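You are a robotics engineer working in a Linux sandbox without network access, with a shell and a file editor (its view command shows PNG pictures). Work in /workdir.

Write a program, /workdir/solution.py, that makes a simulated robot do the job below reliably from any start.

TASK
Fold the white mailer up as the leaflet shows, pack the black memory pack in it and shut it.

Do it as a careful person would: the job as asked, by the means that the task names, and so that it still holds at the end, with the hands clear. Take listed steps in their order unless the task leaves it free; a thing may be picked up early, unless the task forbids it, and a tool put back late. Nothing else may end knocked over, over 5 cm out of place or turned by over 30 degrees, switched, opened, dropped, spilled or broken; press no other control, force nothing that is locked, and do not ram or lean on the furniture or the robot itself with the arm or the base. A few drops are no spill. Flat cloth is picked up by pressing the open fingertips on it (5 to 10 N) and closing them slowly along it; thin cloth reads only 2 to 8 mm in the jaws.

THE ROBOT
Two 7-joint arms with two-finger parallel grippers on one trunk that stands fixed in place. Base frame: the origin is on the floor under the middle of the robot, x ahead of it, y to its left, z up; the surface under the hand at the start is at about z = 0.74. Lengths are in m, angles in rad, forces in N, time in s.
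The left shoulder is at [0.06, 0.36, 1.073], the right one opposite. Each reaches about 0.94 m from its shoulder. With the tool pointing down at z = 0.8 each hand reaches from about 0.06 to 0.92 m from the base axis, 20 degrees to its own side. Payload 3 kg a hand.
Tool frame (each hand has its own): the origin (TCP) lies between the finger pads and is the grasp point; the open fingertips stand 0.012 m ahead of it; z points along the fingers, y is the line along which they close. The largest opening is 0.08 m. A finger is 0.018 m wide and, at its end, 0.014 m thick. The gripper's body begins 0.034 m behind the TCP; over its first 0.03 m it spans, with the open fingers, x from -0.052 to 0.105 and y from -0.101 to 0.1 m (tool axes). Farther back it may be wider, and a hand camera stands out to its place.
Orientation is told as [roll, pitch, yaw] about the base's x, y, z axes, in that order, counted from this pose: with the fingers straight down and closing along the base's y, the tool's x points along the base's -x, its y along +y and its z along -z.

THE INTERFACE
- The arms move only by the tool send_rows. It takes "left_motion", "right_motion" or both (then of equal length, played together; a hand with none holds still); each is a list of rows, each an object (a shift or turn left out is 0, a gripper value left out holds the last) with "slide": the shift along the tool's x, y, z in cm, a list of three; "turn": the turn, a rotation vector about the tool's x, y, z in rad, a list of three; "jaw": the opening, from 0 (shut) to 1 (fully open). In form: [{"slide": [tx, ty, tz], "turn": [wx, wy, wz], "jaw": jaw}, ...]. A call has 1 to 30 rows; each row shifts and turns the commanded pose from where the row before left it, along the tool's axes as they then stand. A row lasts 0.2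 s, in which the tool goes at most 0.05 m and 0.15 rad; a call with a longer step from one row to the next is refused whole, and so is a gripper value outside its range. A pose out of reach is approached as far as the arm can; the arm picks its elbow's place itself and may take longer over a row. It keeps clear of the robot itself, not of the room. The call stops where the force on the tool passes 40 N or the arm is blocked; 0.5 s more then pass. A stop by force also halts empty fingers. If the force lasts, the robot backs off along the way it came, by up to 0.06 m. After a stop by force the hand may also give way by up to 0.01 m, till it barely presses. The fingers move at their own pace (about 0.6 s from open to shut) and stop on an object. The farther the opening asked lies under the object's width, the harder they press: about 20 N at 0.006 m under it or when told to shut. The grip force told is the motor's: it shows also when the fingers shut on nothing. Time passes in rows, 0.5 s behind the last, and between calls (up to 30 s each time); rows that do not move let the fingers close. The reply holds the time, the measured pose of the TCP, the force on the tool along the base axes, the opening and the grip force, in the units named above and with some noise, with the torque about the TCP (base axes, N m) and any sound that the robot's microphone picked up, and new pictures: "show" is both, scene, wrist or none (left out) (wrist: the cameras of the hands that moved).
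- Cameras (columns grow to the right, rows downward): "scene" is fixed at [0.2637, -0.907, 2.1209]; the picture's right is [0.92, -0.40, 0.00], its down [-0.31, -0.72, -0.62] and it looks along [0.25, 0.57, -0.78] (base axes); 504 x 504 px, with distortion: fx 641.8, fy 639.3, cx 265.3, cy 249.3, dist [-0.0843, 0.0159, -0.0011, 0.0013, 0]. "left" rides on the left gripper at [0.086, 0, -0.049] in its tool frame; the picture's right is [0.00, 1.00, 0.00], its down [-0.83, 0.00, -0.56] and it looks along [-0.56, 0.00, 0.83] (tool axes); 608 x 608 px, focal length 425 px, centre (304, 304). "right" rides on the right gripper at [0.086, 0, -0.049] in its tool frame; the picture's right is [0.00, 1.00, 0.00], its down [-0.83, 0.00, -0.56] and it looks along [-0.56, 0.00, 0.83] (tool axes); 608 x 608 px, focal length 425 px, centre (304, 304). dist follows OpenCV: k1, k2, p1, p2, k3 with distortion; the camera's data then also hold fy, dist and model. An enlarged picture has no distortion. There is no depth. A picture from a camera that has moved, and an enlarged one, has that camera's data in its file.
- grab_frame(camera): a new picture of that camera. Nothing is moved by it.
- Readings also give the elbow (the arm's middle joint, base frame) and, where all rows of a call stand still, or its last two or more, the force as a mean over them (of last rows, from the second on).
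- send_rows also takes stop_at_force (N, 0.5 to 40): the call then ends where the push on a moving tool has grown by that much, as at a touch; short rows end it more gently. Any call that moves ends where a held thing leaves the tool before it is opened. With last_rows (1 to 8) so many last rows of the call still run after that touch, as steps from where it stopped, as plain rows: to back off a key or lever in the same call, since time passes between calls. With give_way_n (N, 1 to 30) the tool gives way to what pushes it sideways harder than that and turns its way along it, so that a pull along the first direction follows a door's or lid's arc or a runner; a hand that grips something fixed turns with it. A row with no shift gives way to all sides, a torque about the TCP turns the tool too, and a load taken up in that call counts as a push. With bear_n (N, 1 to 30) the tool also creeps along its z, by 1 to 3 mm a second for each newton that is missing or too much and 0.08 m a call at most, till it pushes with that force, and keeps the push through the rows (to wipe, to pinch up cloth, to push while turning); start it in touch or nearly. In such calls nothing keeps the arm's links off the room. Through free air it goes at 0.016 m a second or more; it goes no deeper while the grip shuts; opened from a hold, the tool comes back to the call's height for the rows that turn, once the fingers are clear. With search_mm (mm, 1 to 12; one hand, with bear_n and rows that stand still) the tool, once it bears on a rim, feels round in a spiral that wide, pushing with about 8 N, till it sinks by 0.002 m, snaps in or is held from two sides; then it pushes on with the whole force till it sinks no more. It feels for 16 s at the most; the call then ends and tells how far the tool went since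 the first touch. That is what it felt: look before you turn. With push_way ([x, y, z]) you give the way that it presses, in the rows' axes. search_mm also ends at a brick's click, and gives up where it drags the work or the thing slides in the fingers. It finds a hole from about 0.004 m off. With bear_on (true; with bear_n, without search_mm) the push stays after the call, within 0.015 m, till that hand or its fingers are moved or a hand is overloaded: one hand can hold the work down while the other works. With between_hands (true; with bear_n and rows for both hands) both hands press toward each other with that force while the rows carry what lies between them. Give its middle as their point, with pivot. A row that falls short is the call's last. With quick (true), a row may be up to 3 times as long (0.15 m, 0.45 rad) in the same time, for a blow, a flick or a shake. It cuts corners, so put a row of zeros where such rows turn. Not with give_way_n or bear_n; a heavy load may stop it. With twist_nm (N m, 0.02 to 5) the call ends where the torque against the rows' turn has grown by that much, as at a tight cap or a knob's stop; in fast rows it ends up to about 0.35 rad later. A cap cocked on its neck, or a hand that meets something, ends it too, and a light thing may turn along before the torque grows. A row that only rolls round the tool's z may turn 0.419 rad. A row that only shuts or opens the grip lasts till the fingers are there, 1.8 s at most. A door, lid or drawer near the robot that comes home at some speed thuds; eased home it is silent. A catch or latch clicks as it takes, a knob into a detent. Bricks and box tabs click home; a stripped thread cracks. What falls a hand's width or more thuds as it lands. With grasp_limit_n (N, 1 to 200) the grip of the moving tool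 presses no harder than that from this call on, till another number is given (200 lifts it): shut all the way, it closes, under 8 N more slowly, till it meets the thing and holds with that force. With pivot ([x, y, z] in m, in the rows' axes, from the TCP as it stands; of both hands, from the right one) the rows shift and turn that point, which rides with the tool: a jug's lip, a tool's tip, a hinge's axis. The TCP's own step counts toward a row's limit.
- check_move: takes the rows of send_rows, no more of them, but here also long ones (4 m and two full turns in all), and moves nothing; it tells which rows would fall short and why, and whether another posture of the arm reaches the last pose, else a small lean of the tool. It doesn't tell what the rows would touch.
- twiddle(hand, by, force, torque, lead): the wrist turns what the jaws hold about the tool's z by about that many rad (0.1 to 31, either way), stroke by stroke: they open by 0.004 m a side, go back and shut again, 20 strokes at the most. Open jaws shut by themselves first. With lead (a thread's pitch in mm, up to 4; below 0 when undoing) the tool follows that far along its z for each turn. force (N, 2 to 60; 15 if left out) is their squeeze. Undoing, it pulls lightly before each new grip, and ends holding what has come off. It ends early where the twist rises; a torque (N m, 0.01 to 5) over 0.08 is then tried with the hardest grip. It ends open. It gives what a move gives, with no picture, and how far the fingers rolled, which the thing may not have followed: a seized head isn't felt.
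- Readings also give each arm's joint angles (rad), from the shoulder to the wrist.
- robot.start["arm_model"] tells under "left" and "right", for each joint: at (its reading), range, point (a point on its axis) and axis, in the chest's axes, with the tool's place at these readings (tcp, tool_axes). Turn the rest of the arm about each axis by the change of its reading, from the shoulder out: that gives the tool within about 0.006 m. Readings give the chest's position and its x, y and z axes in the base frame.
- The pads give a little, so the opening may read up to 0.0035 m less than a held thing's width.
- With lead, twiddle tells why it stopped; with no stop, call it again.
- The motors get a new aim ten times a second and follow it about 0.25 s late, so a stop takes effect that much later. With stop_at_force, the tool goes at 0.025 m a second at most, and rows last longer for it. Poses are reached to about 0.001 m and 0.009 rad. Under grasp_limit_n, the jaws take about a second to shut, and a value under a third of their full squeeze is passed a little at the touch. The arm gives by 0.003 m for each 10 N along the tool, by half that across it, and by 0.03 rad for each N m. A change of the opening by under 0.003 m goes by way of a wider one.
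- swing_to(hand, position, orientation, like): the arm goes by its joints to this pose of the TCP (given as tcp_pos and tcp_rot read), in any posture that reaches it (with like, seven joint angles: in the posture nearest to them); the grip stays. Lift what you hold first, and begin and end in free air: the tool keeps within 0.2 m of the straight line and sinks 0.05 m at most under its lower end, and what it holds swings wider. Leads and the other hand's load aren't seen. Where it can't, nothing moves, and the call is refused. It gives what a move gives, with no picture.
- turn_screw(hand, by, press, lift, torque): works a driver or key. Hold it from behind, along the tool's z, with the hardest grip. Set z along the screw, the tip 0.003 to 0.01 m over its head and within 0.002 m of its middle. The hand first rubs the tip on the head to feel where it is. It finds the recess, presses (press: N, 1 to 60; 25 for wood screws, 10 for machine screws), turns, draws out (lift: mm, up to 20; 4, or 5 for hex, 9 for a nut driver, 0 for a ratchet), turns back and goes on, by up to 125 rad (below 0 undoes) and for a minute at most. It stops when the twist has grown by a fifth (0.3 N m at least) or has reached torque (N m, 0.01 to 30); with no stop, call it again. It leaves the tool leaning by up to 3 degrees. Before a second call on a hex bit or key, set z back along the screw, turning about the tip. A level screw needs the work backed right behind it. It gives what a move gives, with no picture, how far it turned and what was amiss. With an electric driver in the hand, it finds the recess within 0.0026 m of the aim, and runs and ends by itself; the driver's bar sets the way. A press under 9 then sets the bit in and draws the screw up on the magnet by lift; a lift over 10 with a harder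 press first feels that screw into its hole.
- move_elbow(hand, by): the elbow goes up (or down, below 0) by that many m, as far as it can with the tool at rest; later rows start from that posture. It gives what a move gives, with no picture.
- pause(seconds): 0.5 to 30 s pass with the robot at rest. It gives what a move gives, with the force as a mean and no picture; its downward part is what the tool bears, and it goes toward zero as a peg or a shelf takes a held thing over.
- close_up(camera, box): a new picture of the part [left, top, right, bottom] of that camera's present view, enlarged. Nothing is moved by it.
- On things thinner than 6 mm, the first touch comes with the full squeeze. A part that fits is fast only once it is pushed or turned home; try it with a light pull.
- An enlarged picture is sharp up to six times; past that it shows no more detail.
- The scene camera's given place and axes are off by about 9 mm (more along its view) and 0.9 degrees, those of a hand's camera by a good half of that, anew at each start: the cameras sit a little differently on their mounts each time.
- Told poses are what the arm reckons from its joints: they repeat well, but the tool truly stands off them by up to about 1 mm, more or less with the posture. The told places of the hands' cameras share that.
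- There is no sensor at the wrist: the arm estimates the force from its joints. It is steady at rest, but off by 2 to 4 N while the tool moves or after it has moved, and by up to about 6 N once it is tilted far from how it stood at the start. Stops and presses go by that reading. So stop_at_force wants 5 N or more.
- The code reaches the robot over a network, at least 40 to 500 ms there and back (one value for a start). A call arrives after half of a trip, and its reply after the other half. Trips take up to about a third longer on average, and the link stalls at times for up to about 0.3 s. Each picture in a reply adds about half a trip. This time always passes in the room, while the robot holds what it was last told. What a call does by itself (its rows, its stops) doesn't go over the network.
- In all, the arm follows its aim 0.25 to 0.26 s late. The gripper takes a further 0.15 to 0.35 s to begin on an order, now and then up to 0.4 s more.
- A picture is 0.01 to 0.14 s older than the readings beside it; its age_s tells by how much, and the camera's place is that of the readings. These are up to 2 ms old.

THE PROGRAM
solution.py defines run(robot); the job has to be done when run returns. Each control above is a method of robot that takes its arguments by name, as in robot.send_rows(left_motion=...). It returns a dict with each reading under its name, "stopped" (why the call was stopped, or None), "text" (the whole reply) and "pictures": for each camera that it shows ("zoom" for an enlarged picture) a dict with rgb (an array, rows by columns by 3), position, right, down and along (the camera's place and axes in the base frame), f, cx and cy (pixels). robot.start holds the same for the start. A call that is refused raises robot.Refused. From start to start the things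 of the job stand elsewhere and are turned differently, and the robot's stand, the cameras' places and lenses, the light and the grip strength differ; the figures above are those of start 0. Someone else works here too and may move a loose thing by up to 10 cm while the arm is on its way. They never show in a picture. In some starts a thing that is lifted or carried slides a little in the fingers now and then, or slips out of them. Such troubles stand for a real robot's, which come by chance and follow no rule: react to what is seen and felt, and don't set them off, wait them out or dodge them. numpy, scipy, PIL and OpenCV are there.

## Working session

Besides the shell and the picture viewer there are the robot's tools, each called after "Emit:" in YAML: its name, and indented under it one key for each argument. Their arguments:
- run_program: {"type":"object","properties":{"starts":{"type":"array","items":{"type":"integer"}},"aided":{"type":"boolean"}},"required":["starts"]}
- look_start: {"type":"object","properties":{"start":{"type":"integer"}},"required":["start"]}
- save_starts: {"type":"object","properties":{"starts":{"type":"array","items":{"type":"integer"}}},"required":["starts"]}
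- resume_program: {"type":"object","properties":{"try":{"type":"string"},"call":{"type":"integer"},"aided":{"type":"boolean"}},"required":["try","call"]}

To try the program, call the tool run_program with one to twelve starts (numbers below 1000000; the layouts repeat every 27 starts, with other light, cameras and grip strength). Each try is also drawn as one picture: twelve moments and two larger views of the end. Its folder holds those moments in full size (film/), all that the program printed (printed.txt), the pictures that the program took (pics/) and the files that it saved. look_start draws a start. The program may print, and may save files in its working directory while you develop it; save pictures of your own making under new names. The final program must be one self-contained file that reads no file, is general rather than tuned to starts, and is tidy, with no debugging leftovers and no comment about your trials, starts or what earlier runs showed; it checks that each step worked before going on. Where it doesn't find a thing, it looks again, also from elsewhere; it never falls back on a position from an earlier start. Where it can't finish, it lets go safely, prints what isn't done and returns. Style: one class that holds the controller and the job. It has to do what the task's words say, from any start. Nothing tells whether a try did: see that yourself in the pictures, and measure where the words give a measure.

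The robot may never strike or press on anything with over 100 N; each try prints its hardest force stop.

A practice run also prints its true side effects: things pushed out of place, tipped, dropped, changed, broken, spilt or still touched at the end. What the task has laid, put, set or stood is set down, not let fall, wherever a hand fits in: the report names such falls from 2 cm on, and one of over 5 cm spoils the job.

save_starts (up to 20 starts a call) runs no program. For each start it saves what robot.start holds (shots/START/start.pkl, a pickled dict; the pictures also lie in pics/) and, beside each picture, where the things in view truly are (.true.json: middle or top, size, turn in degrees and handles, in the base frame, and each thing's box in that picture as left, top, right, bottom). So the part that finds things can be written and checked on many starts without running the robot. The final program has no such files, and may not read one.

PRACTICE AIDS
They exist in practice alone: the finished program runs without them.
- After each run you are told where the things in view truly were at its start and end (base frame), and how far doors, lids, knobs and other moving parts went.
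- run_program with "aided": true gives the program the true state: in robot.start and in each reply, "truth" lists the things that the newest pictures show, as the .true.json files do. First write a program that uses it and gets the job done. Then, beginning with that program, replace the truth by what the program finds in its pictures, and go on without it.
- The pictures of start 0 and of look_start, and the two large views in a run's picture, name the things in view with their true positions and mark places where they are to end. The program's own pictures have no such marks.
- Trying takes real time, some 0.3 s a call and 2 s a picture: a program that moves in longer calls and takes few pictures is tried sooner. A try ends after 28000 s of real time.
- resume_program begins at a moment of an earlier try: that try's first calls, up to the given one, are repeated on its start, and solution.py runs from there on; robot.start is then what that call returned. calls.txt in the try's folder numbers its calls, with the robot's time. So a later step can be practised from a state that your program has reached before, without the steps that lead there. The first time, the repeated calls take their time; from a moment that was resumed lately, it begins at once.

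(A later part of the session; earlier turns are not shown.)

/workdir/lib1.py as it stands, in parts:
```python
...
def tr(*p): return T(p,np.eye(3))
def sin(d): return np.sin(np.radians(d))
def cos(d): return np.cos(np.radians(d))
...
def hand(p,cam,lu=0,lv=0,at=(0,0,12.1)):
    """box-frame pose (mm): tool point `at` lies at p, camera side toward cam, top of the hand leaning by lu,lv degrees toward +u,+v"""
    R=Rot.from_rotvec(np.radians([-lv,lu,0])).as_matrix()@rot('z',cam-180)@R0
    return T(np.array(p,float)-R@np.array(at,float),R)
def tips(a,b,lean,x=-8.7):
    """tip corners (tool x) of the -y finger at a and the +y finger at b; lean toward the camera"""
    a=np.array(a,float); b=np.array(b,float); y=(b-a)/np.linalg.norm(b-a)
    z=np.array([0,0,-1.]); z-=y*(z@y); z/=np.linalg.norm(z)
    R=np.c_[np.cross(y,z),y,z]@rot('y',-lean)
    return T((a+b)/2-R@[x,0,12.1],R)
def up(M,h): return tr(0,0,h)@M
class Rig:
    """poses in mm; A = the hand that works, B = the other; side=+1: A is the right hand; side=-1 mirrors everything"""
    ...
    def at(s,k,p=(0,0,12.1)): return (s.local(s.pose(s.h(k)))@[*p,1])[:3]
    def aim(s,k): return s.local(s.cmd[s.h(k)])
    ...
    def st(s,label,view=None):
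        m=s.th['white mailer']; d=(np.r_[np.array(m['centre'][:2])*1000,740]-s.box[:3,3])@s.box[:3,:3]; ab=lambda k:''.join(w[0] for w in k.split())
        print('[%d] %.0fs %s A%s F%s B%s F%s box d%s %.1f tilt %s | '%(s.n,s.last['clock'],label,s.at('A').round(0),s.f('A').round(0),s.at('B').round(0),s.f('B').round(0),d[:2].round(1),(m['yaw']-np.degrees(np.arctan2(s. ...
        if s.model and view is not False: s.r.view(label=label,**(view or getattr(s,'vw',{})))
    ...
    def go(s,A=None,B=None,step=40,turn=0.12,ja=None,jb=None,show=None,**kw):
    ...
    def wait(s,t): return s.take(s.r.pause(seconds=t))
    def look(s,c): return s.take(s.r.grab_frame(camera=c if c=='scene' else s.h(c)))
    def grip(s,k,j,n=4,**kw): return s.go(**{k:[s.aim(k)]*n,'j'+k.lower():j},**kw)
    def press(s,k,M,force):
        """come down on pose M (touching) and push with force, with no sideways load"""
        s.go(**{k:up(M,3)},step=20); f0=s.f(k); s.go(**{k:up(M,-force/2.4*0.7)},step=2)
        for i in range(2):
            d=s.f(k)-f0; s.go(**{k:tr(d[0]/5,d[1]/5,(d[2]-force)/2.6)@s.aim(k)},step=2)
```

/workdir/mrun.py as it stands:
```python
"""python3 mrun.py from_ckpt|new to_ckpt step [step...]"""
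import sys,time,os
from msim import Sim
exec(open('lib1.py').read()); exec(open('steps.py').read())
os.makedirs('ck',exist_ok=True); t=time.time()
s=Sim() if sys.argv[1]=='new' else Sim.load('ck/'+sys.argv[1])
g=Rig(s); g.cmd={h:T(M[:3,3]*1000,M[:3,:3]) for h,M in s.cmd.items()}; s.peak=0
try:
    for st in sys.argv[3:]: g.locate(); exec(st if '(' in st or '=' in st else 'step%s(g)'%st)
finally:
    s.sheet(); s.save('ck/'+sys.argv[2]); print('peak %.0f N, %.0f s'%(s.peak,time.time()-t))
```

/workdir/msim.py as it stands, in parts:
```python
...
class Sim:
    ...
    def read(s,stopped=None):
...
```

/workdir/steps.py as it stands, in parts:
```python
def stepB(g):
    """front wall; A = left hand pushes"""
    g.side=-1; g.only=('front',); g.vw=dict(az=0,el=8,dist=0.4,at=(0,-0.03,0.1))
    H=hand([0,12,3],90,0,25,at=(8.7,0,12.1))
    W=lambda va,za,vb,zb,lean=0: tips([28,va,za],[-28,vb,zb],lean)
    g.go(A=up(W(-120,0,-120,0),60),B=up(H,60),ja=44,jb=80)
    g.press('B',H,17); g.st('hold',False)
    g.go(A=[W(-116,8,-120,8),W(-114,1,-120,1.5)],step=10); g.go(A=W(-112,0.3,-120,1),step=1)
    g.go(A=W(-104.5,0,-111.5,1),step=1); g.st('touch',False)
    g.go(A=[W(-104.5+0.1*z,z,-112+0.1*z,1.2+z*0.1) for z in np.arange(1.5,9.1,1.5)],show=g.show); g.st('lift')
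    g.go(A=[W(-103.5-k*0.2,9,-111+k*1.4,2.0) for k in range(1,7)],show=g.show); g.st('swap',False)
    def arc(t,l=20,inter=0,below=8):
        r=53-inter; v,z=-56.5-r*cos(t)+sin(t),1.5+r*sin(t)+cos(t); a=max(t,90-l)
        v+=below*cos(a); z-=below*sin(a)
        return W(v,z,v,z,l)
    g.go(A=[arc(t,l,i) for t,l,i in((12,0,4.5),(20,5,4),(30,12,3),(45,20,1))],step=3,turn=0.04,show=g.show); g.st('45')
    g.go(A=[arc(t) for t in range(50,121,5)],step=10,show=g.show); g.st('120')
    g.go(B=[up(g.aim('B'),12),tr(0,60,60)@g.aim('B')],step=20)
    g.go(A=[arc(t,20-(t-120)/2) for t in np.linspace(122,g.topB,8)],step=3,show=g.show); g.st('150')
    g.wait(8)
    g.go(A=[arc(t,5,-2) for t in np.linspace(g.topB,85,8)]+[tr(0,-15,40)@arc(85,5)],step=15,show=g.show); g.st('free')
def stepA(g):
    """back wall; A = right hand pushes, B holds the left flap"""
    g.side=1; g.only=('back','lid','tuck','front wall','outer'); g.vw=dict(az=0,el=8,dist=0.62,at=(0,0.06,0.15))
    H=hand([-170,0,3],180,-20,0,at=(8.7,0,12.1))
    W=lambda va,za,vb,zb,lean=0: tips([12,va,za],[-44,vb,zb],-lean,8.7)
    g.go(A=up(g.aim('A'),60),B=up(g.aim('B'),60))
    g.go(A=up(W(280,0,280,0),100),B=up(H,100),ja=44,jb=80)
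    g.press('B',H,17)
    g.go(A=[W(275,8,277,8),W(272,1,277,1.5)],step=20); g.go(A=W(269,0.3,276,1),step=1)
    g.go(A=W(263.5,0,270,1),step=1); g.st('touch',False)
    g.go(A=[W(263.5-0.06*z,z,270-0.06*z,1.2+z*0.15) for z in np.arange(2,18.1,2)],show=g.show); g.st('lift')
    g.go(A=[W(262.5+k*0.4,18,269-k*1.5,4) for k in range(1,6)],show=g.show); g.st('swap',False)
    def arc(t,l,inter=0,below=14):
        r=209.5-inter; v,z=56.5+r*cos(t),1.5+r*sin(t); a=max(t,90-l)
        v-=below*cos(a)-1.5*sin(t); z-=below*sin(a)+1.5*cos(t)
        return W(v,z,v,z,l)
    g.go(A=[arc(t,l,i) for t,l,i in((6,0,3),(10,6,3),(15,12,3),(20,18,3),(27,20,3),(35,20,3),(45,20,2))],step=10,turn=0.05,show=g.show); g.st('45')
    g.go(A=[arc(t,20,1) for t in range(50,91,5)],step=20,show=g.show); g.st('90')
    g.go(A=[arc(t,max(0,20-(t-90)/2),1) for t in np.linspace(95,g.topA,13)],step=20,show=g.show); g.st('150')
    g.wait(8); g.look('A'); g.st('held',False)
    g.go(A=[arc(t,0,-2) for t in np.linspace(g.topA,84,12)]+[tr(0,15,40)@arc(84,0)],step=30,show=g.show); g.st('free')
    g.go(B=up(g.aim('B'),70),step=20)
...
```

View /workdir/v/a.png

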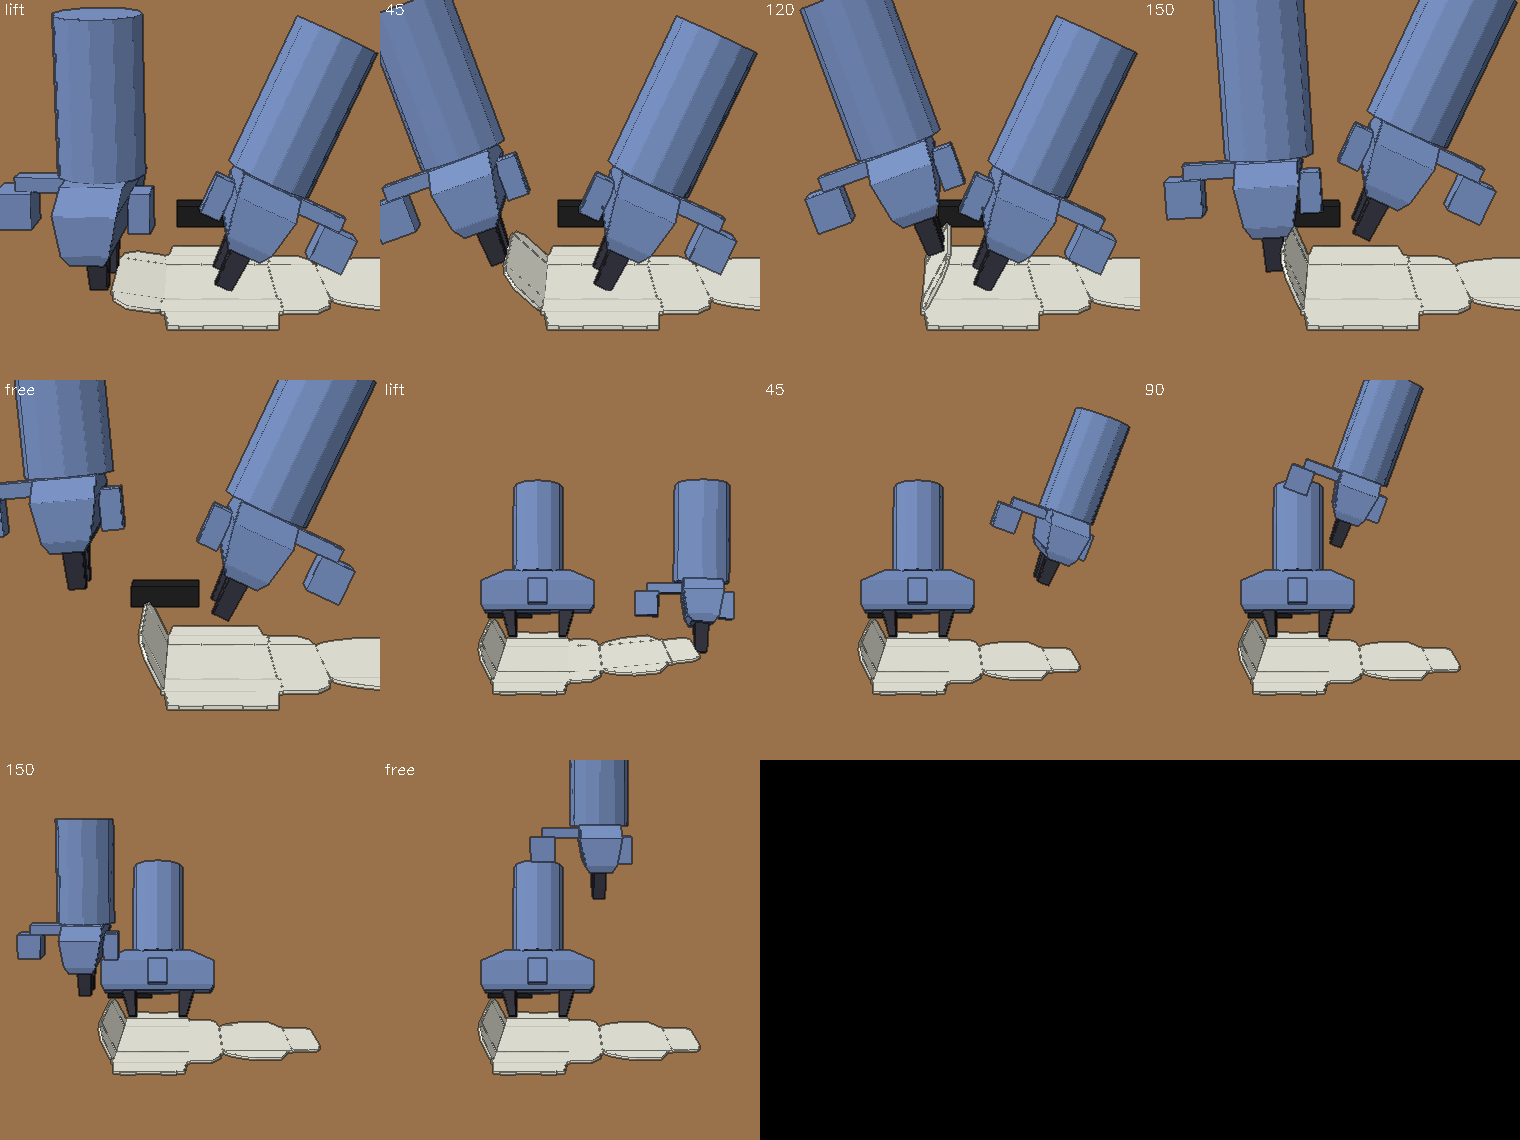

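```bash
cd /workdir && python3 - <<'E'
s=open('steps.py').read()
s=s.replace("""    g.go(A=[arc(t) for t in range(50,121,5)],step=10,show=g.show); g.st('120')
    g.go(B=[up(g.aim('B'),12),tr(0,60,60)@g.aim('B')],step=20)
    g.go(A=[arc(t,20-(t-120)/2) for t in np.linspace(122,g.topB,8)],step=3,show=g.show); g.st('150')
""","""    g.go(A=[arc(t) for t in list(range(52,101,8))+list(range(92,35,-12))],step=12,show=g.show); g.st('100',False)
    H=hand([0,46,3],90,0,25,at=(8.7,0,12.1))
    g.go(B=[up(g.aim('B'),12),up(H,8)],step=20); g.press('B',H,15)
    g.go(A=[arc(t) for t in range(50,121,7)]+[arc(t,20-(t-120)/4) for t in np.linspace(124,g.topB,8)],step=8,show=g.show); g.st('150')
""")
s=s.replace("""+[tr(0,-15,40)@arc(85,5)],step=15,show=g.show); g.st('free')""","""+[tr(0,-15,40)@arc(85,5)],step=15,show=g.show); g.st('free')
    g.go(B=up(g.aim('B'),60),step=20)""").replace("arc(t,5,-2)","arc(t,12,-2)").replace("arc(85,5)","arc(85,12)")
s=s.replace("""W(263.5,0,270,1),step=1); g.st('touch',False)""","""W(262.5,0,270,1),step=1); g.st('touch',False)""")
s=s.replace("W(263.5-0.06*z,z,270-0.06*z,1.2+z*0.15)","W(262.5-0.2*z,z,270-0.2*z,1.2+z*0.15)").replace("W(262.5+k*0.4,18,269-k*1.5,4)","W(259+k*0.1,18,266-k*1.5,4)")
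s=s.replace("((6,0,3),(10,6,3),(15,12,3),(20,18,3),(27,20,3),(35,20,3),(45,20,2))","((6,0,6),(10,6,5.5),(15,12,5),(20,18,4.5),(27,20,4),(35,20,3),(45,20,2))")
open('steps.py','w').write(s)
E
python3 mrun.py new B B; python3 mrun.py B A A
```

```text
[5] 10s hold A[   0. -129.   60.] F[-0.  0.  0.] B[-0.  4.  7.] F[-0.  0. 17.] box d[0. 0.] 0.0 tilt 0.0 | 
[8] 15s touch A[   1. -121.    1.] F[  1. -11.   1.] B[0. 5. 7.] F[-0.  1. 17.] box d[0.  0.8] -0.2 tilt 0.0 | 
[9] 16s lift A[   2. -120.    5.] F[  1. -10.  -2.] B[0. 5. 7.] F[-0.  2. 17.] box d[0.  1.2] -0.3 tilt 0.0 | fw 9
[10] 18s swap A[  -1. -117.    5.] F[ -1. -11.  -2.] B[-0.  5.  7.] F[-0.  3. 17.] box d[0.3 2. ] 0.1 tilt 0.0 | fw 8
[11] 22s 45 A[  -0. -101.   29.] F[-1. -8.  1.] B[-0.  5.  7.] F[-0.  2. 17.] box d[0.2 2.1] 0.1 tilt 0.0 | fw 42
[12] 25s 100 A[ -0. -99.  29.] F[-0.  0.  0.] B[-0.  5.  7.] F[-0.  2. 17.] box d[0.2 2.1] 0.1 tilt 0.0 | fw 50
[18] 34s 150 A[  0. -29.  29.] F[  0. -10.  22.] B[-0. 38.  7.] F[-0.  0. 15.] box d[0.2 2.2] 0.1 tilt 0.0 | fw 142 lfe -12 rfe -12
[20] 44s free A[ -0. -83.  85.] F[-0.  0.  0.] B[-0. 38.  7.] F[-0.  0. 15.] box d[0.2 2.4] 0.0 tilt 0.0 | fw 84
peak 25 N, 29 s
[9] 61s touch A[-14. 277.   1.] F[2. 6. 1.] B[-162.   -0.    6.] F[-0. -1. 17.] box d[-0.1 -1.5] -0.4 tilt 0.0 | fw 84
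[10] 64s lift A[-13. 274.  11.] F[4. 7. 0.] B[-162.   -1.    6.] F[-1. -1. 17.] box d[-0.4 -3.3] -0.8 tilt 0.0 | bw 3 fw 84 l 3 tf 1
[11] 65s swap A[-15. 271.  11.] F[3. 9. 0.] B[-162.   -1.    6.] F[-1. -2. 17.] box d[-0.6 -4.4] -1.1 tilt 0.0 | bw 2 fw 84 l 3
[12] 70s 45 A[-16. 208. 131.] F[-0.  1. -1.] B[-162.   -0.    6.] F[-0. -1. 17.] box d[-0.5 -6.7] -1.8 tilt 0.1 | bw 35 fw 84 low -2 l 11 tf 4
[13] 73s 90 A[-16.  67. 193.] F[-1.  1.  0.] B[-162.   -0.    6.] F[ 0. -0. 17.] box d[-0.4 -7.1] -1.9 tilt 0.1 | bw 80 fw 84 l 10 tf 3
[14] 76s 150 A[ -16. -113.   79.] F[0. 1. 1.] B[-162.   -0.    6.] F[ 0. -0. 17.] box d[-0.4 -7.2] -1.9 tilt 0.0 | bw 130 fw 84 lbe -2 l 35 rbe -2 tf 3
[16] 84s held A[ -16. -113.   79.] F[0. 1. 1.] B[-162.   -0.    6.] F[-0. -0. 17.] box d[-0.4 -7.2] -1.9 tilt 0.0 | bw 127 fw 84 l 38 tf 2
[17] 87s free A[-16. 104. 236.] F[0. 0. 0.] B[-162.   -0.    6.] F[ 0.  0. 17.] box d[-0.4 -7.3] -1.9 tilt 0.0 | bw 76 fw 84 l 22
peak 17 N, 14 s
```

View /workdir/v/a.png

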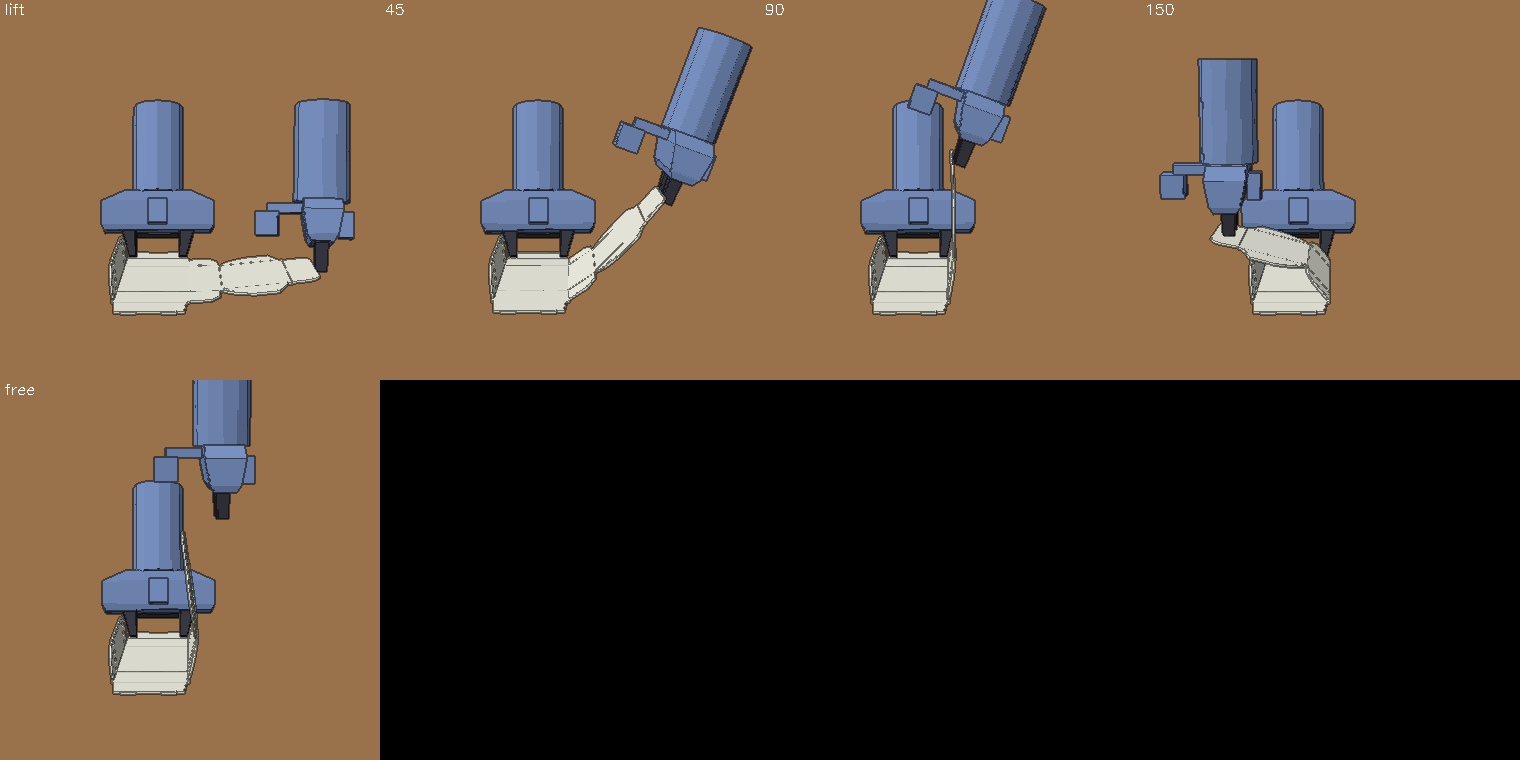

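```bash
cd /workdir && python3 - <<'E'
s=open('steps.py').read()
s=s[:s.index('def stepA')]+'''def holdflap(g):
    H=hand([-170,0,3],180,-20,0,at=(8.7,0,12.1))
    g.go(B=up(H,100),jb=80); g.press('B',H,17)
def stepA(g):
    """back wall; A = right hand pushes, B holds the left flap"""
    g.side=1; g.only=('back','lid','tuck','front wall','outer'); g.vw=dict(az=0,el=8,dist=0.62,at=(0,0.06,0.15))
    W=lambda va,za,vb,zb,lean=0: tips([-44,va,za],[12,vb,zb],lean)
    g.go(A=up(g.aim('A'),40),B=up(g.aim('B'),40))
    g.go(A=up(W(280,0,280,0),60),ja=44); holdflap(g)
    g.go(A=[W(275,8,277,8),W(272,1,277,1.5)],step=20); g.go(A=W(269,0.3,276,1),step=1)
    g.go(A=W(262.5,0,270,1),step=1); g.st('touch',False)
    g.go(A=[W(262.5-0.15*z,z,270-0.15*z,1.2+z*0.15) for z in np.arange(2,18.1,2)],show=g.show); g.st('lift',False)
    g.go(A=[W(260+k*0.2,18,267-k*1.5,4) for k in range(1,6)],show=g.show); g.st('swap',False)
    def arc(t,l,inter=0,below=14,r=209.5):
        r-=inter; v,z=56.5+r*cos(t),1.5+r*sin(t); a=max(t,90-l)
        v-=below*cos(a)-1.5*sin(t); z-=below*sin(a)+1.5*cos(t)
        return W(v,z,v,z,l)
    g.go(A=[arc(t,l,i) for t,l,i in((6,0,6),(10,6,5.5),(15,12,5),(20,18,4.5),(27,20,4),(35,20,3),(45,20,2))],step=12,turn=0.05,show=g.show); g.st('45')
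    g.go(A=[arc(t,20,1) for t in range(50,131,8)],step=32,show=g.show); g.st('130')
    g.go(A=[arc(t,20,0,0,r) for t,r in((129,150),(126,90),(124,42))],step=12,show=g.show); g.st('slid')
    g.go(A=[arc(t,20-(t-124)/4,0,0,42) for t in np.linspace(128,g.topA,10)],step=4,show=g.show); g.st('150')
    g.wait(8); g.look('A'); g.st('held',False)
    g.go(A=[arc(t,l,0,0,42) for t,l in((140,15),(120,25),(100,28),(85,28))]+[tr(0,45,0)@arc(85,28,0,0,42)],step=12,show=g.show); g.st('free')
    g.go(A=[tr(60,20,50)@g.aim('A'),hand([220,100,130],20,20,0)]); g.st('off')
def stepC(g,side=1):
    """ears on the worker's side"""
    g.side=side; g.only=('ear','front wall','back wall'); g.vw=dict(az=-35 if side>0 else -145,el=35,dist=0.5,at=(0,0,0.08))
    def E(sv,e,cam,lean,r=36,z=18,off=14):
        p=np.array([90+r*cos(e)+off*sin(e),sv*(56.5-r*sin(e)+off*cos(e)),z])
        return hand(p,cam,lean*cos(cam),lean*sin(cam))
    g.go(A=[up(E(1,-45,10,28,44),50),E(1,-45,10,28,44)],ja=0); g.st('behind')
    g.go(A=[E(1,e,c,l,r) for e,c,l,r in((-20,5,28,44),(0,0,28,44),(20,-15,28,42),(45,-45,25,38),(70,-70,22,36),(90,-90,20,36))],step=12,show=g.show); g.st('90')
    g.go(A=[E(1,e,-90,20) for e in(105,120,135,g.topC)],step=8,show=g.show); g.st('150'); g.wait(5)
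    g.go(A=[E(1,e,-90,20) for e in(130,110,90,70)]+[hand([140,0,30],-90,0,-20),hand([165,-60,70],-70,0,-10),hand([125,-100,70],-60,0,0)],step=20,show=g.show); g.st('free')
    g.go(A=[E(-1,e,-60,10) for e in(-50,-25,0,20,40,60,80,100,120,135,g.topC)],step=12,show=g.show); g.st('150'); g.wait(5)
    g.go(A=[E(-1,e,-60,10) for e in(130,110,90,70)]+[hand([135,-30,25],-60,5,-8),hand([170,-50,110],-40,10,0)],step=20,show=g.show); g.st('free')
def stepC2(g):
    g.side=1; g.go(B=up(g.aim('B'),110),step=20); g.side=-1; holdflap(g); stepC(g,-1)
Rig.show=None; Rig.topB=164; Rig.topA=164; Rig.topC=148
'''
open('steps.py','w').write(s)
E
python3 mrun.py new B B >/dev/null; python3 mrun.py B A A; cp v/a.png v/b.png; python3 mrun.py A C C; python3 -c "
import cv2,numpy as np
cv2.imwrite('v/a.png',np.vstack([cv2.imread('v/b.png'),cv2.imread('v/a.png')]))"
```

```text
[10] 60s touch A[-16. 278.   1.] F[2. 7. 1.] B[-162.   -0.    6.] F[-0. -1. 17.] box d[-0.1 -1.2] -0.4 tilt 0.0 | fw 94
[11] 62s lift A[-16. 275.  11.] F[2. 7. 0.] B[-162.   -1.    6.] F[-0. -1. 17.] box d[-0.2 -3.4] -0.9 tilt 0.0 | bw 3 fw 94 l 3 tf 1
[12] 64s swap A[-15. 271.  11.] F[2. 4. 0.] B[-162.   -1.    6.] F[-0. -1. 17.] box d[-0.3 -4.1] -1.1 tilt 0.0 | bw 3 fw 94 l 3
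[13] 69s 45 A[-16. 208. 131.] F[ 0.  1. -0.] B[-162.   -1.    6.] F[-0. -1. 17.] box d[-0.6 -6.9] -1.8 tilt 0.0 | bw 25 fw 94 l 22 tf 4
[14] 72s 130 A[-16. -59. 149.] F[-1.  1.  1.] B[-162.   -0.    6.] F[-0. -1. 17.] box d[-0.5 -7.2] -1.9 tilt 0.0 | bw 107 fw 94 l 29 tf 3
[15] 75s slid A[-16.  44.  36.] F[0. 4. 5.] B[-162.   -0.    6.] F[-0. -0. 17.] box d[-0.5 -7.3] -1.9 tilt 0.0 | bw 113 fw 94 l 15
[16] 78s 150 A[-16.  30.  25.] F[-0. 12. 28.] B[-162.   -0.    6.] F[-0. -0. 17.] box d[-0.5 -7.3] -1.9 tilt 0.0 | bw 141 fw 94 lbe -12 l 15 rbe -12
[18] 86s held A[-16.  32.  23.] F[ 0. 16. 25.] B[-162.   -0.    6.] F[-0. -0. 17.] box d[-0.5 -7.6] -1.9 tilt 0.0 | bw 141 fw 94 lbe -12 l 15 rbe -12
[19] 89s free A[-16. 114.  39.] F[0. 0. 0.] B[-162.   -0.    6.] F[-0. -0. 17.] box d[-0.6 -8.7] -2.2 tilt 0.0 | bw 84 fw 94 l 15
[20] 92s off A[220. 100. 130.] F[0. 0. 0.] B[-162.   -0.    6.] F[-0. -0. 17.] box d[-0.6 -8.7] -2.2 tilt 0.0 | bw 84 fw 94 l 15
peak 31 N, 21 s
[1] 94s behind A[111.  98.  18.] F[0. 0. 0.] B[-161.    2.    6.] F[-0. -0. 17.] box d[-0.   0.2] 0.0 tilt 0.0 | bw 84 fw 94 lfe -47 rfe -48
   [2] MODEL touch: right lid wing / right side, front wall / right body, right body / right lid wing, right lid wing / right wrist, right cam / right front ear
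[2] 98s 90 A[107.  20.  19.] F[ 9. -1.  2.] B[-162.    2.    6.] F[-2.  0. 17.] box d[-1.6 -1. ] -0.3 tilt 1.7 | bw 79 fw 98 lbe 1 lfe -47 rbe 91 rfe -90
   [3] MODEL touch: right cam / right front ear, right lid wing / right side, right lid wing / right wrist
[3] 100s 150 A[70. 25. 19.] F[ 8. -2.  2.] B[-163.    3.    6.] F[-3.  0. 17.] box d[-4.4  4.7] 1.6 tilt 3.4 | bw 73 fw 102 lbe 2 lfe -47 rbe 128 rfe -152
   [4] MODEL touch: right cam / right front ear, right lid wing / right side
   [5] MODEL touch: right cam / right front ear
[5] 108s free A[ 125. -100.   70.] F[0. 0. 0.] B[-161.    3.    6.] F[ 1.  0. 18.] box d[-5.8  9.7] 3.2 tilt 0.0 | bw 84 fw 94 lfe -47 rbe 74 rfe -89
   [6] MODEL touch: right lid wing / right side, right body / right lid wing
[6] 113s 150 A[ 67. -26.  18.] F[0. 0. 0.] B[-163.    3.    6.] F[-4.  1. 17.] box d[-13.6  -6.9] -3.1 tilt 0.0 | bw 83 fw 94 lfe -47 rbe 74 rfe -89
   [8] MODEL touch: right lid wing / right side
[8] 121s free A[170. -50. 110.] F[0. 0. 0.] B[-162.    3.    6.] F[ 0.  0. 18.] box d[-12.9  -6.8] -2.9 tilt 0.0 | bw 84 fw 94 lfe -47 rbe 74 rfe -89
peak 21 N, 14 s
```

View /workdir/v/a.png

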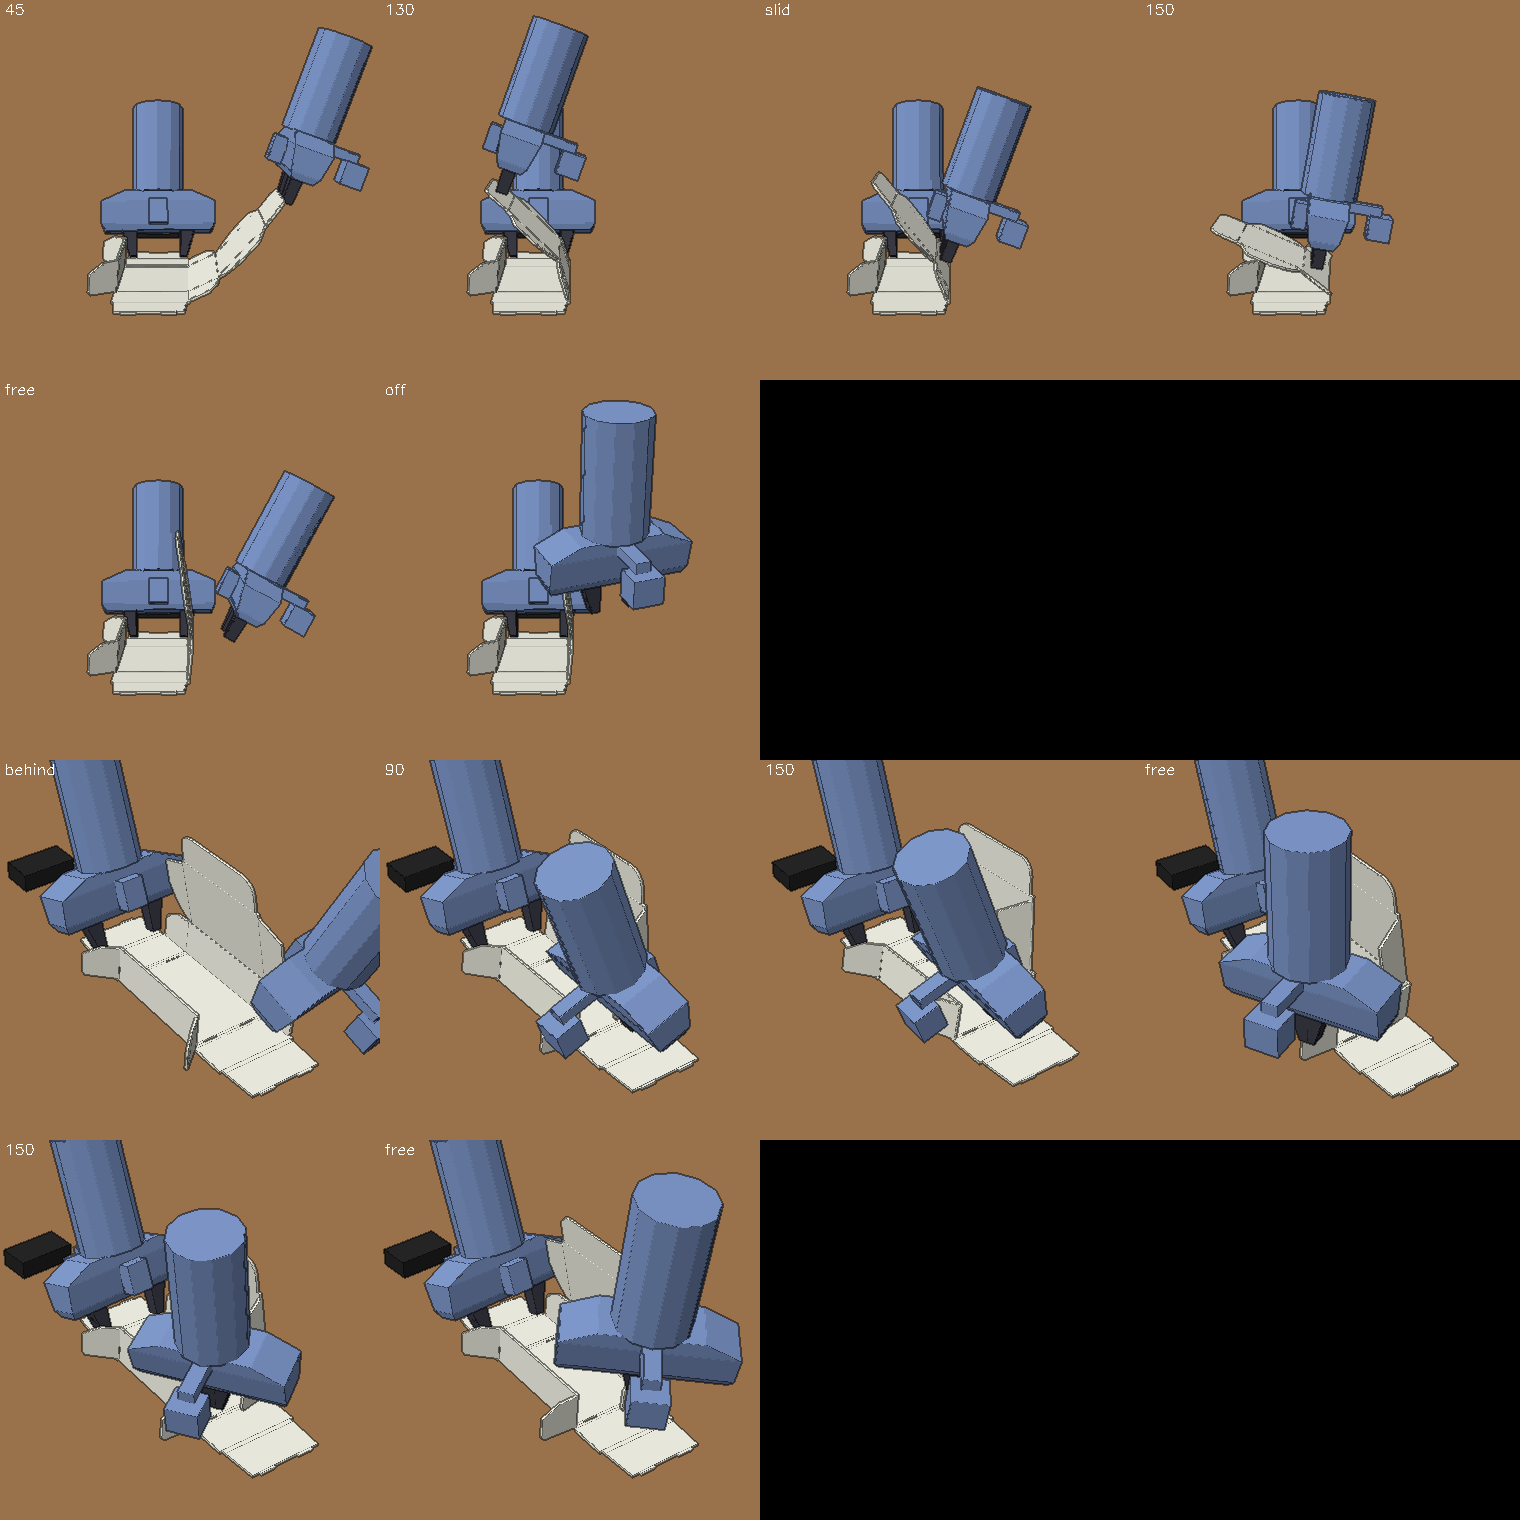

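```bash
cd /workdir && python3 - <<'E'
s=open('steps.py').read()
a=s.index("    g.go(A=W(262.5,0,270,1)"); b=s.index("    g.go(A=[arc(t,20,0,0,r)")
s=s[:a]+'''    g.go(A=W(263,0,270,1),step=1); g.st('touch',False)
    g.go(A=[W(263-0.16*z,z,270-0.16*z,1.2+z*0.22) for z in np.arange(2.5,28,2.5)],show=g.show); g.st('lift',False)
    g.go(A=[W(258.5+k*0.3,27.5,265.5-k*1.5,7) for k in range(1,6)],show=g.show); g.st('swap')
    def arc(t,l,inter,below,r):
        v,z=56.5+r*cos(t)+1.5*sin(t),1.5+r*sin(t)-1.5*cos(t)
        return W(v,z,v,z,l)
    g.go(A=[W(258,8,258,8,0),W(254,10,254,10,14),W(250,14,250,14,27)],step=4,turn=0.07,show=g.show); g.st('lean')
    g.go(A=[arc(t,27,0,0,194+t/10) for t in(7,12,18,25,33,42,51,60)],step=20,show=g.show); g.st('60',False)
    g.go(A=[arc(t,max(20,27-(t-60)/5),0,0,198) for t in range(68,133,8)],step=32,show=g.show); g.st('130')
'''+s[b:]
a=s.index("    g.go(A=[up(E(1,-45"); b=s.index("def stepC2")
s=s[:a]+'''    g.go(A=[up(E(1,-35,10,28,46),40),E(1,-35,10,28,46)],ja=0); g.st('behind',False)
    g.go(A=[E(1,e,c,l,r,z) for e,c,l,r,z in((-15,5,28,46,18),(10,0,28,45,18),(35,-5,28,44,18),(60,-12,26,43,20),(75,-45,20,42,22),(85,-90,13,42,24))],step=12,show=g.show); g.st('90')
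    g.go(A=[E(1,e,-90,13,42,24) for e in(105,120,g.topC)],step=8,show=g.show); g.st('150'); g.wait(3)
    g.go(A=[E(1,e,-90,13,42,24) for e in(115,95,75,55)]+[hand([150,0,70],-90,0,-10),hand([100,-105,70],-90,0,0)],step=25,show=g.show); g.st('free',False)
    g.go(A=[E(-1,e,-90,0,40,20) for e in(-65,-45,-25,0,20,40,60,80,100,120,g.topC)],step=15,show=g.show); g.st('150'); g.wait(3)
    g.go(A=[E(-1,e,-90,0,40,20) for e in(115,95,75,55)]+[hand([160,-30,90],-90,0,0)],step=25,show=g.show); g.st('free')
def pinch(g):
    """B takes the front wall near its far end"""
    H=lambda z: hand([-68,-56.5,z],180,-15,0,at=(0,0,0))
    g.go(B=[up(g.aim('B'),100-g.at('B')[2]),H(100)],jb=30); g.go(B=H(36),step=20); g.grip('B',0,6); g.go(B=H(31),step=2)
def stepD(g,side=-1):
    g.side=side; g.only=('ear','wall'); g.vw=dict(az=-90,el=15,dist=0.42,at=(0.04*side,0,0.08))
    P=lambda u,z,lu,gap=80,v=0: hand([u,v,z],-90,lu,0,at=(0,-gap/2,12.1))   # tip of the outer finger's pad
    g.go(A=P(225,90,4),ja=80); pinch(g); g.st('held',False)
    g.go(A=[P(216,10,4),P(212,1.8,4)],step=20); g.go(A=P(201,1.2,4),step=1.5); g.st('touch',False)
    g.go(A=[P(201-0.3*z,z,4) for z in range(3,25,3)],show=g.show); g.st('lift')
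    g.go(A=[P(93.2+r*cos(t),r*sin(t),l) for t,r,l in((18,104,8),(25,103,12),(35,101,15),(45,100,15),(60,100,15),(75,100,15),(90,98,15))],step=8,show=g.show); g.st('up')
    g.go(A=[P(93.2+r*cos(t),54+r*sin(t),l) for t,r,l in((105,44,15),(120,44,15),(140,44,15))],step=8,show=g.show); g.st('over')
'''+s[b:].replace('topB=164','topB=158').replace('topA=164','topA=168').replace('topC=148','topC=135')
open('steps.py','w').write(s)
E
python3 mrun.py new B B |tail -3; python3 mrun.py B A A; cp v/a.png v/b.png; python3 mrun.py A C C C2; python3 -c "
import cv2,numpy as np
cv2.imwrite('v/a.png',np.vstack([cv2.imread('v/b.png'),cv2.imread('v/a.png')]))"
```

```text
[18] 34s 150 A[  0. -28.  27.] F[  0. -11.  27.] B[-0. 38.  7.] F[-0.  0. 15.] box d[0.2 2.2] 0.1 tilt 0.0 | fw 144 lfe -18 rfe -18
[20] 44s free A[ -0. -83.  85.] F[-0.  0.  0.] B[-0. 38.  7.] F[-0.  0. 15.] box d[0.2 2.3] 0.1 tilt 0.0 | fw 91 lfe -43 rfe -43
peak 30 N, 27 s
[10] 60s touch A[-16. 278.   1.] F[2. 7. 1.] B[-162.   -0.    6.] F[-0. -0. 17.] box d[-0. -1.] -0.3 tilt 0.0 | fw 91
[11] 63s lift A[-17. 273.  18.] F[1. 6. 0.] B[-162.   -1.    6.] F[-0. -1. 17.] box d[-0.2 -3.8] -1.0 tilt 0.0 | bw 4 fw 91 l 5 tf 2
[12] 64s swap A[-15. 270.  17.] F[2. 5. 0.] B[-162.   -1.    6.] F[-0. -1. 17.] box d[-0.3 -4.8] -1.3 tilt 0.0 | bw 4 fw 91 l 4 tf 2
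[13] 67s lean A[-15. 261.  10.] F[2. 7. 0.] B[-162.   -1.    6.] F[-1. -2. 17.] box d[-0.7 -6.9] -1.7 tilt 0.0 | bw 4 fw 91 l 4 tf 2
[14] 71s 60 A[-16. 166. 170.] F[-0.  1. -1.] B[-162.   -0.    6.] F[-0. -1. 17.] box d[-0.6 -7.7] -2.0 tilt 0.0 | bw 50 fw 91 low -2 l 10 tf 3
[15] 73s 130 A[-16. -66. 147.] F[-1.  1.  1.] B[-162.   -0.    6.] F[-0. -1. 17.] box d[-0.6 -7.8] -2.0 tilt 0.0 | bw 123 fw 91 l 10 tf 2
[16] 77s slid A[-16.  44.  36.] F[0. 3. 4.] B[-162.   -0.    6.] F[-0. -0. 17.] box d[-0.6 -7.9] -2.1 tilt 0.0 | bw 113 fw 91
[17] 79s 150 A[-16.  29.  24.] F[-0. 12. 33.] B[-162.   -0.    6.] F[-0. -0. 17.] box d[-0.6 -7.9] -2.1 tilt 0.0 | bw 142 fw 91 lbe -15 rbe -15
   [18] MODEL touch: left back ear / right body
[19] 87s held A[-16.  27.  17.] F[-0.  6. 16.] B[-162.   -0.    6.] F[-0. -0. 17.] box d[-0.6 -8.1] -2.1 tilt 0.0 | bw 154 fw 91 lbe -72 rbe -76
   [20] MODEL touch: lid / right side
[20] 90s free A[-16. 114.  39.] F[0. 0. 0.] B[-162.   -0.    6.] F[-0. -0. 17.] box d[-0.6 -8.5] -2.2 tilt 0.0 | bw 90 fw 91 lbe -41 rbe -42
[21] 93s off A[220. 100. 130.] F[0. 0. 0.] B[-162.   -0.    6.] F[-0. -0. 17.] box d[-0.6 -8.5] -2.2 tilt 0.0 | bw 90 fw 91 lbe -41 rbe -42
peak 35 N, 18 s
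[1] 95s behind A[123.  98.  37.] F[ 8.  9. 45.] B[-162.    2.    6.] F[-0. -0. 17.] box d[-0.1 -0.1] 0.0 tilt 0.1 | bw 81 fw 91 lbe -41 lfe -43 rbe -38 rfe -43
   [2] stopped: force limit on right
[2] 95s 90 A[123.  98.  38.] F[0. 1. 2.] B[-162.    2.    6.] F[-0. -0. 17.] box d[-0.1 -0.1] 0.0 tilt 0.1 | bw 82 fw 91 lbe -41 lfe -43 rbe -38 rfe -43
   [3] MODEL touch: right body / right lid wing
   [3] stopped: force limit on right
[3] 97s 150 A[124.  68.  40.] F[ 1. -0.  0.] B[-165.    2.    6.] F[-8. -1. 17.] box d[-14.1  -8. ] -2.1 tilt 0.0 | bw 85 fw 91 lbe -41 lfe -43 rbe -42 rfe -43
   [4] MODEL touch: right body / right lid wing
   [5] MODEL touch: right body / right lid wing, right lid wing / right side
[5] 105s free A[  99. -105.   70.] F[0. 0. 0.] B[-162.    2.    6.] F[-0. -0. 17.] box d[-15.1  -0.4] 0.7 tilt 0.0 | bw 90 fw 91 lbe -41 lfe -43 rbe -42 rfe -43
[6] 108s 150 A[ 72. -18.  20.] F[2. 1. 1.] B[-164.    3.    6.] F[-6.  0. 17.] box d[-20.6   9.5] 4.2 tilt 0.2 | bw 90 fw 83 lbe -41 lfe -43 rbe -42 rfe 137
[8] 113s free A[159. -30.  90.] F[0. 0. 0.] B[-162.    2.    6.] F[-2.  0. 17.] box d[-20.2   8.9] 4.0 tilt 0.2 | bw 90 fw 91 lbe -41 lfe -43 rbe -42 rfe 79
   [15] MODEL touch: left lid wing / left side, left body / left lid wing
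[15] 124s behind A[122.  96.  19.] F[5. 3. 3.] B[-162.    0.    6.] F[-0. -0. 17.] box d[ 0.2 -0.2] 0.1 tilt 0.0 | bw 109 fw 91 lbe -39 lfe -43 rbe -42 rfe 79
   [16] MODEL touch: left lid wing / left side
[16] 128s 90 A[108.  15.  24.] F[ 2. -1.  0.] B[-162.    0.    6.] F[-0. -0. 17.] box d[ 0.4 -2.1] 0.7 tilt 0.2 | bw 81 fw 91 lbe 90 lfe -43 rbe -42 rfe 79
[17] 130s 150 A[71. 17. 24.] F[ 1. -0.  0.] B[-162.    0.    6.] F[-0. -0. 17.] box d[ 0.5 -2. ] 0.6 tilt 0.0 | bw 84 fw 91 lbe 135 lfe -43 rbe -42 rfe 79
[19] 136s free A[ 100. -105.   70.] F[-0.  0.  0.] B[-161.    0.    6.] F[-0. -0. 17.] box d[ 0.5 -1.6] 0.5 tilt 0.2 | bw 88 fw 91 lbe 78 lfe -43 rbe -42 rfe 79
[20] 139s 150 A[ 72. -18.  20.] F[1. 1. 1.] B[-162.    1.    6.] F[-2.  1. 17.] box d[3.8 9.9] -3.1 tilt 0.0 | bw 88 fw 82 lbe 78 lfe 149 rbe -42 rfe 79
[22] 145s free A[160. -30.  90.] F[-0.  0.  0.] B[-162.    0.    6.] F[-0.  0. 17.] box d[3.7 8.8] -2.8 tilt 0.2 | bw 88 fw 91 lbe 78 lfe 86 rbe -42 rfe 79
peak 48 N, 24 s
```

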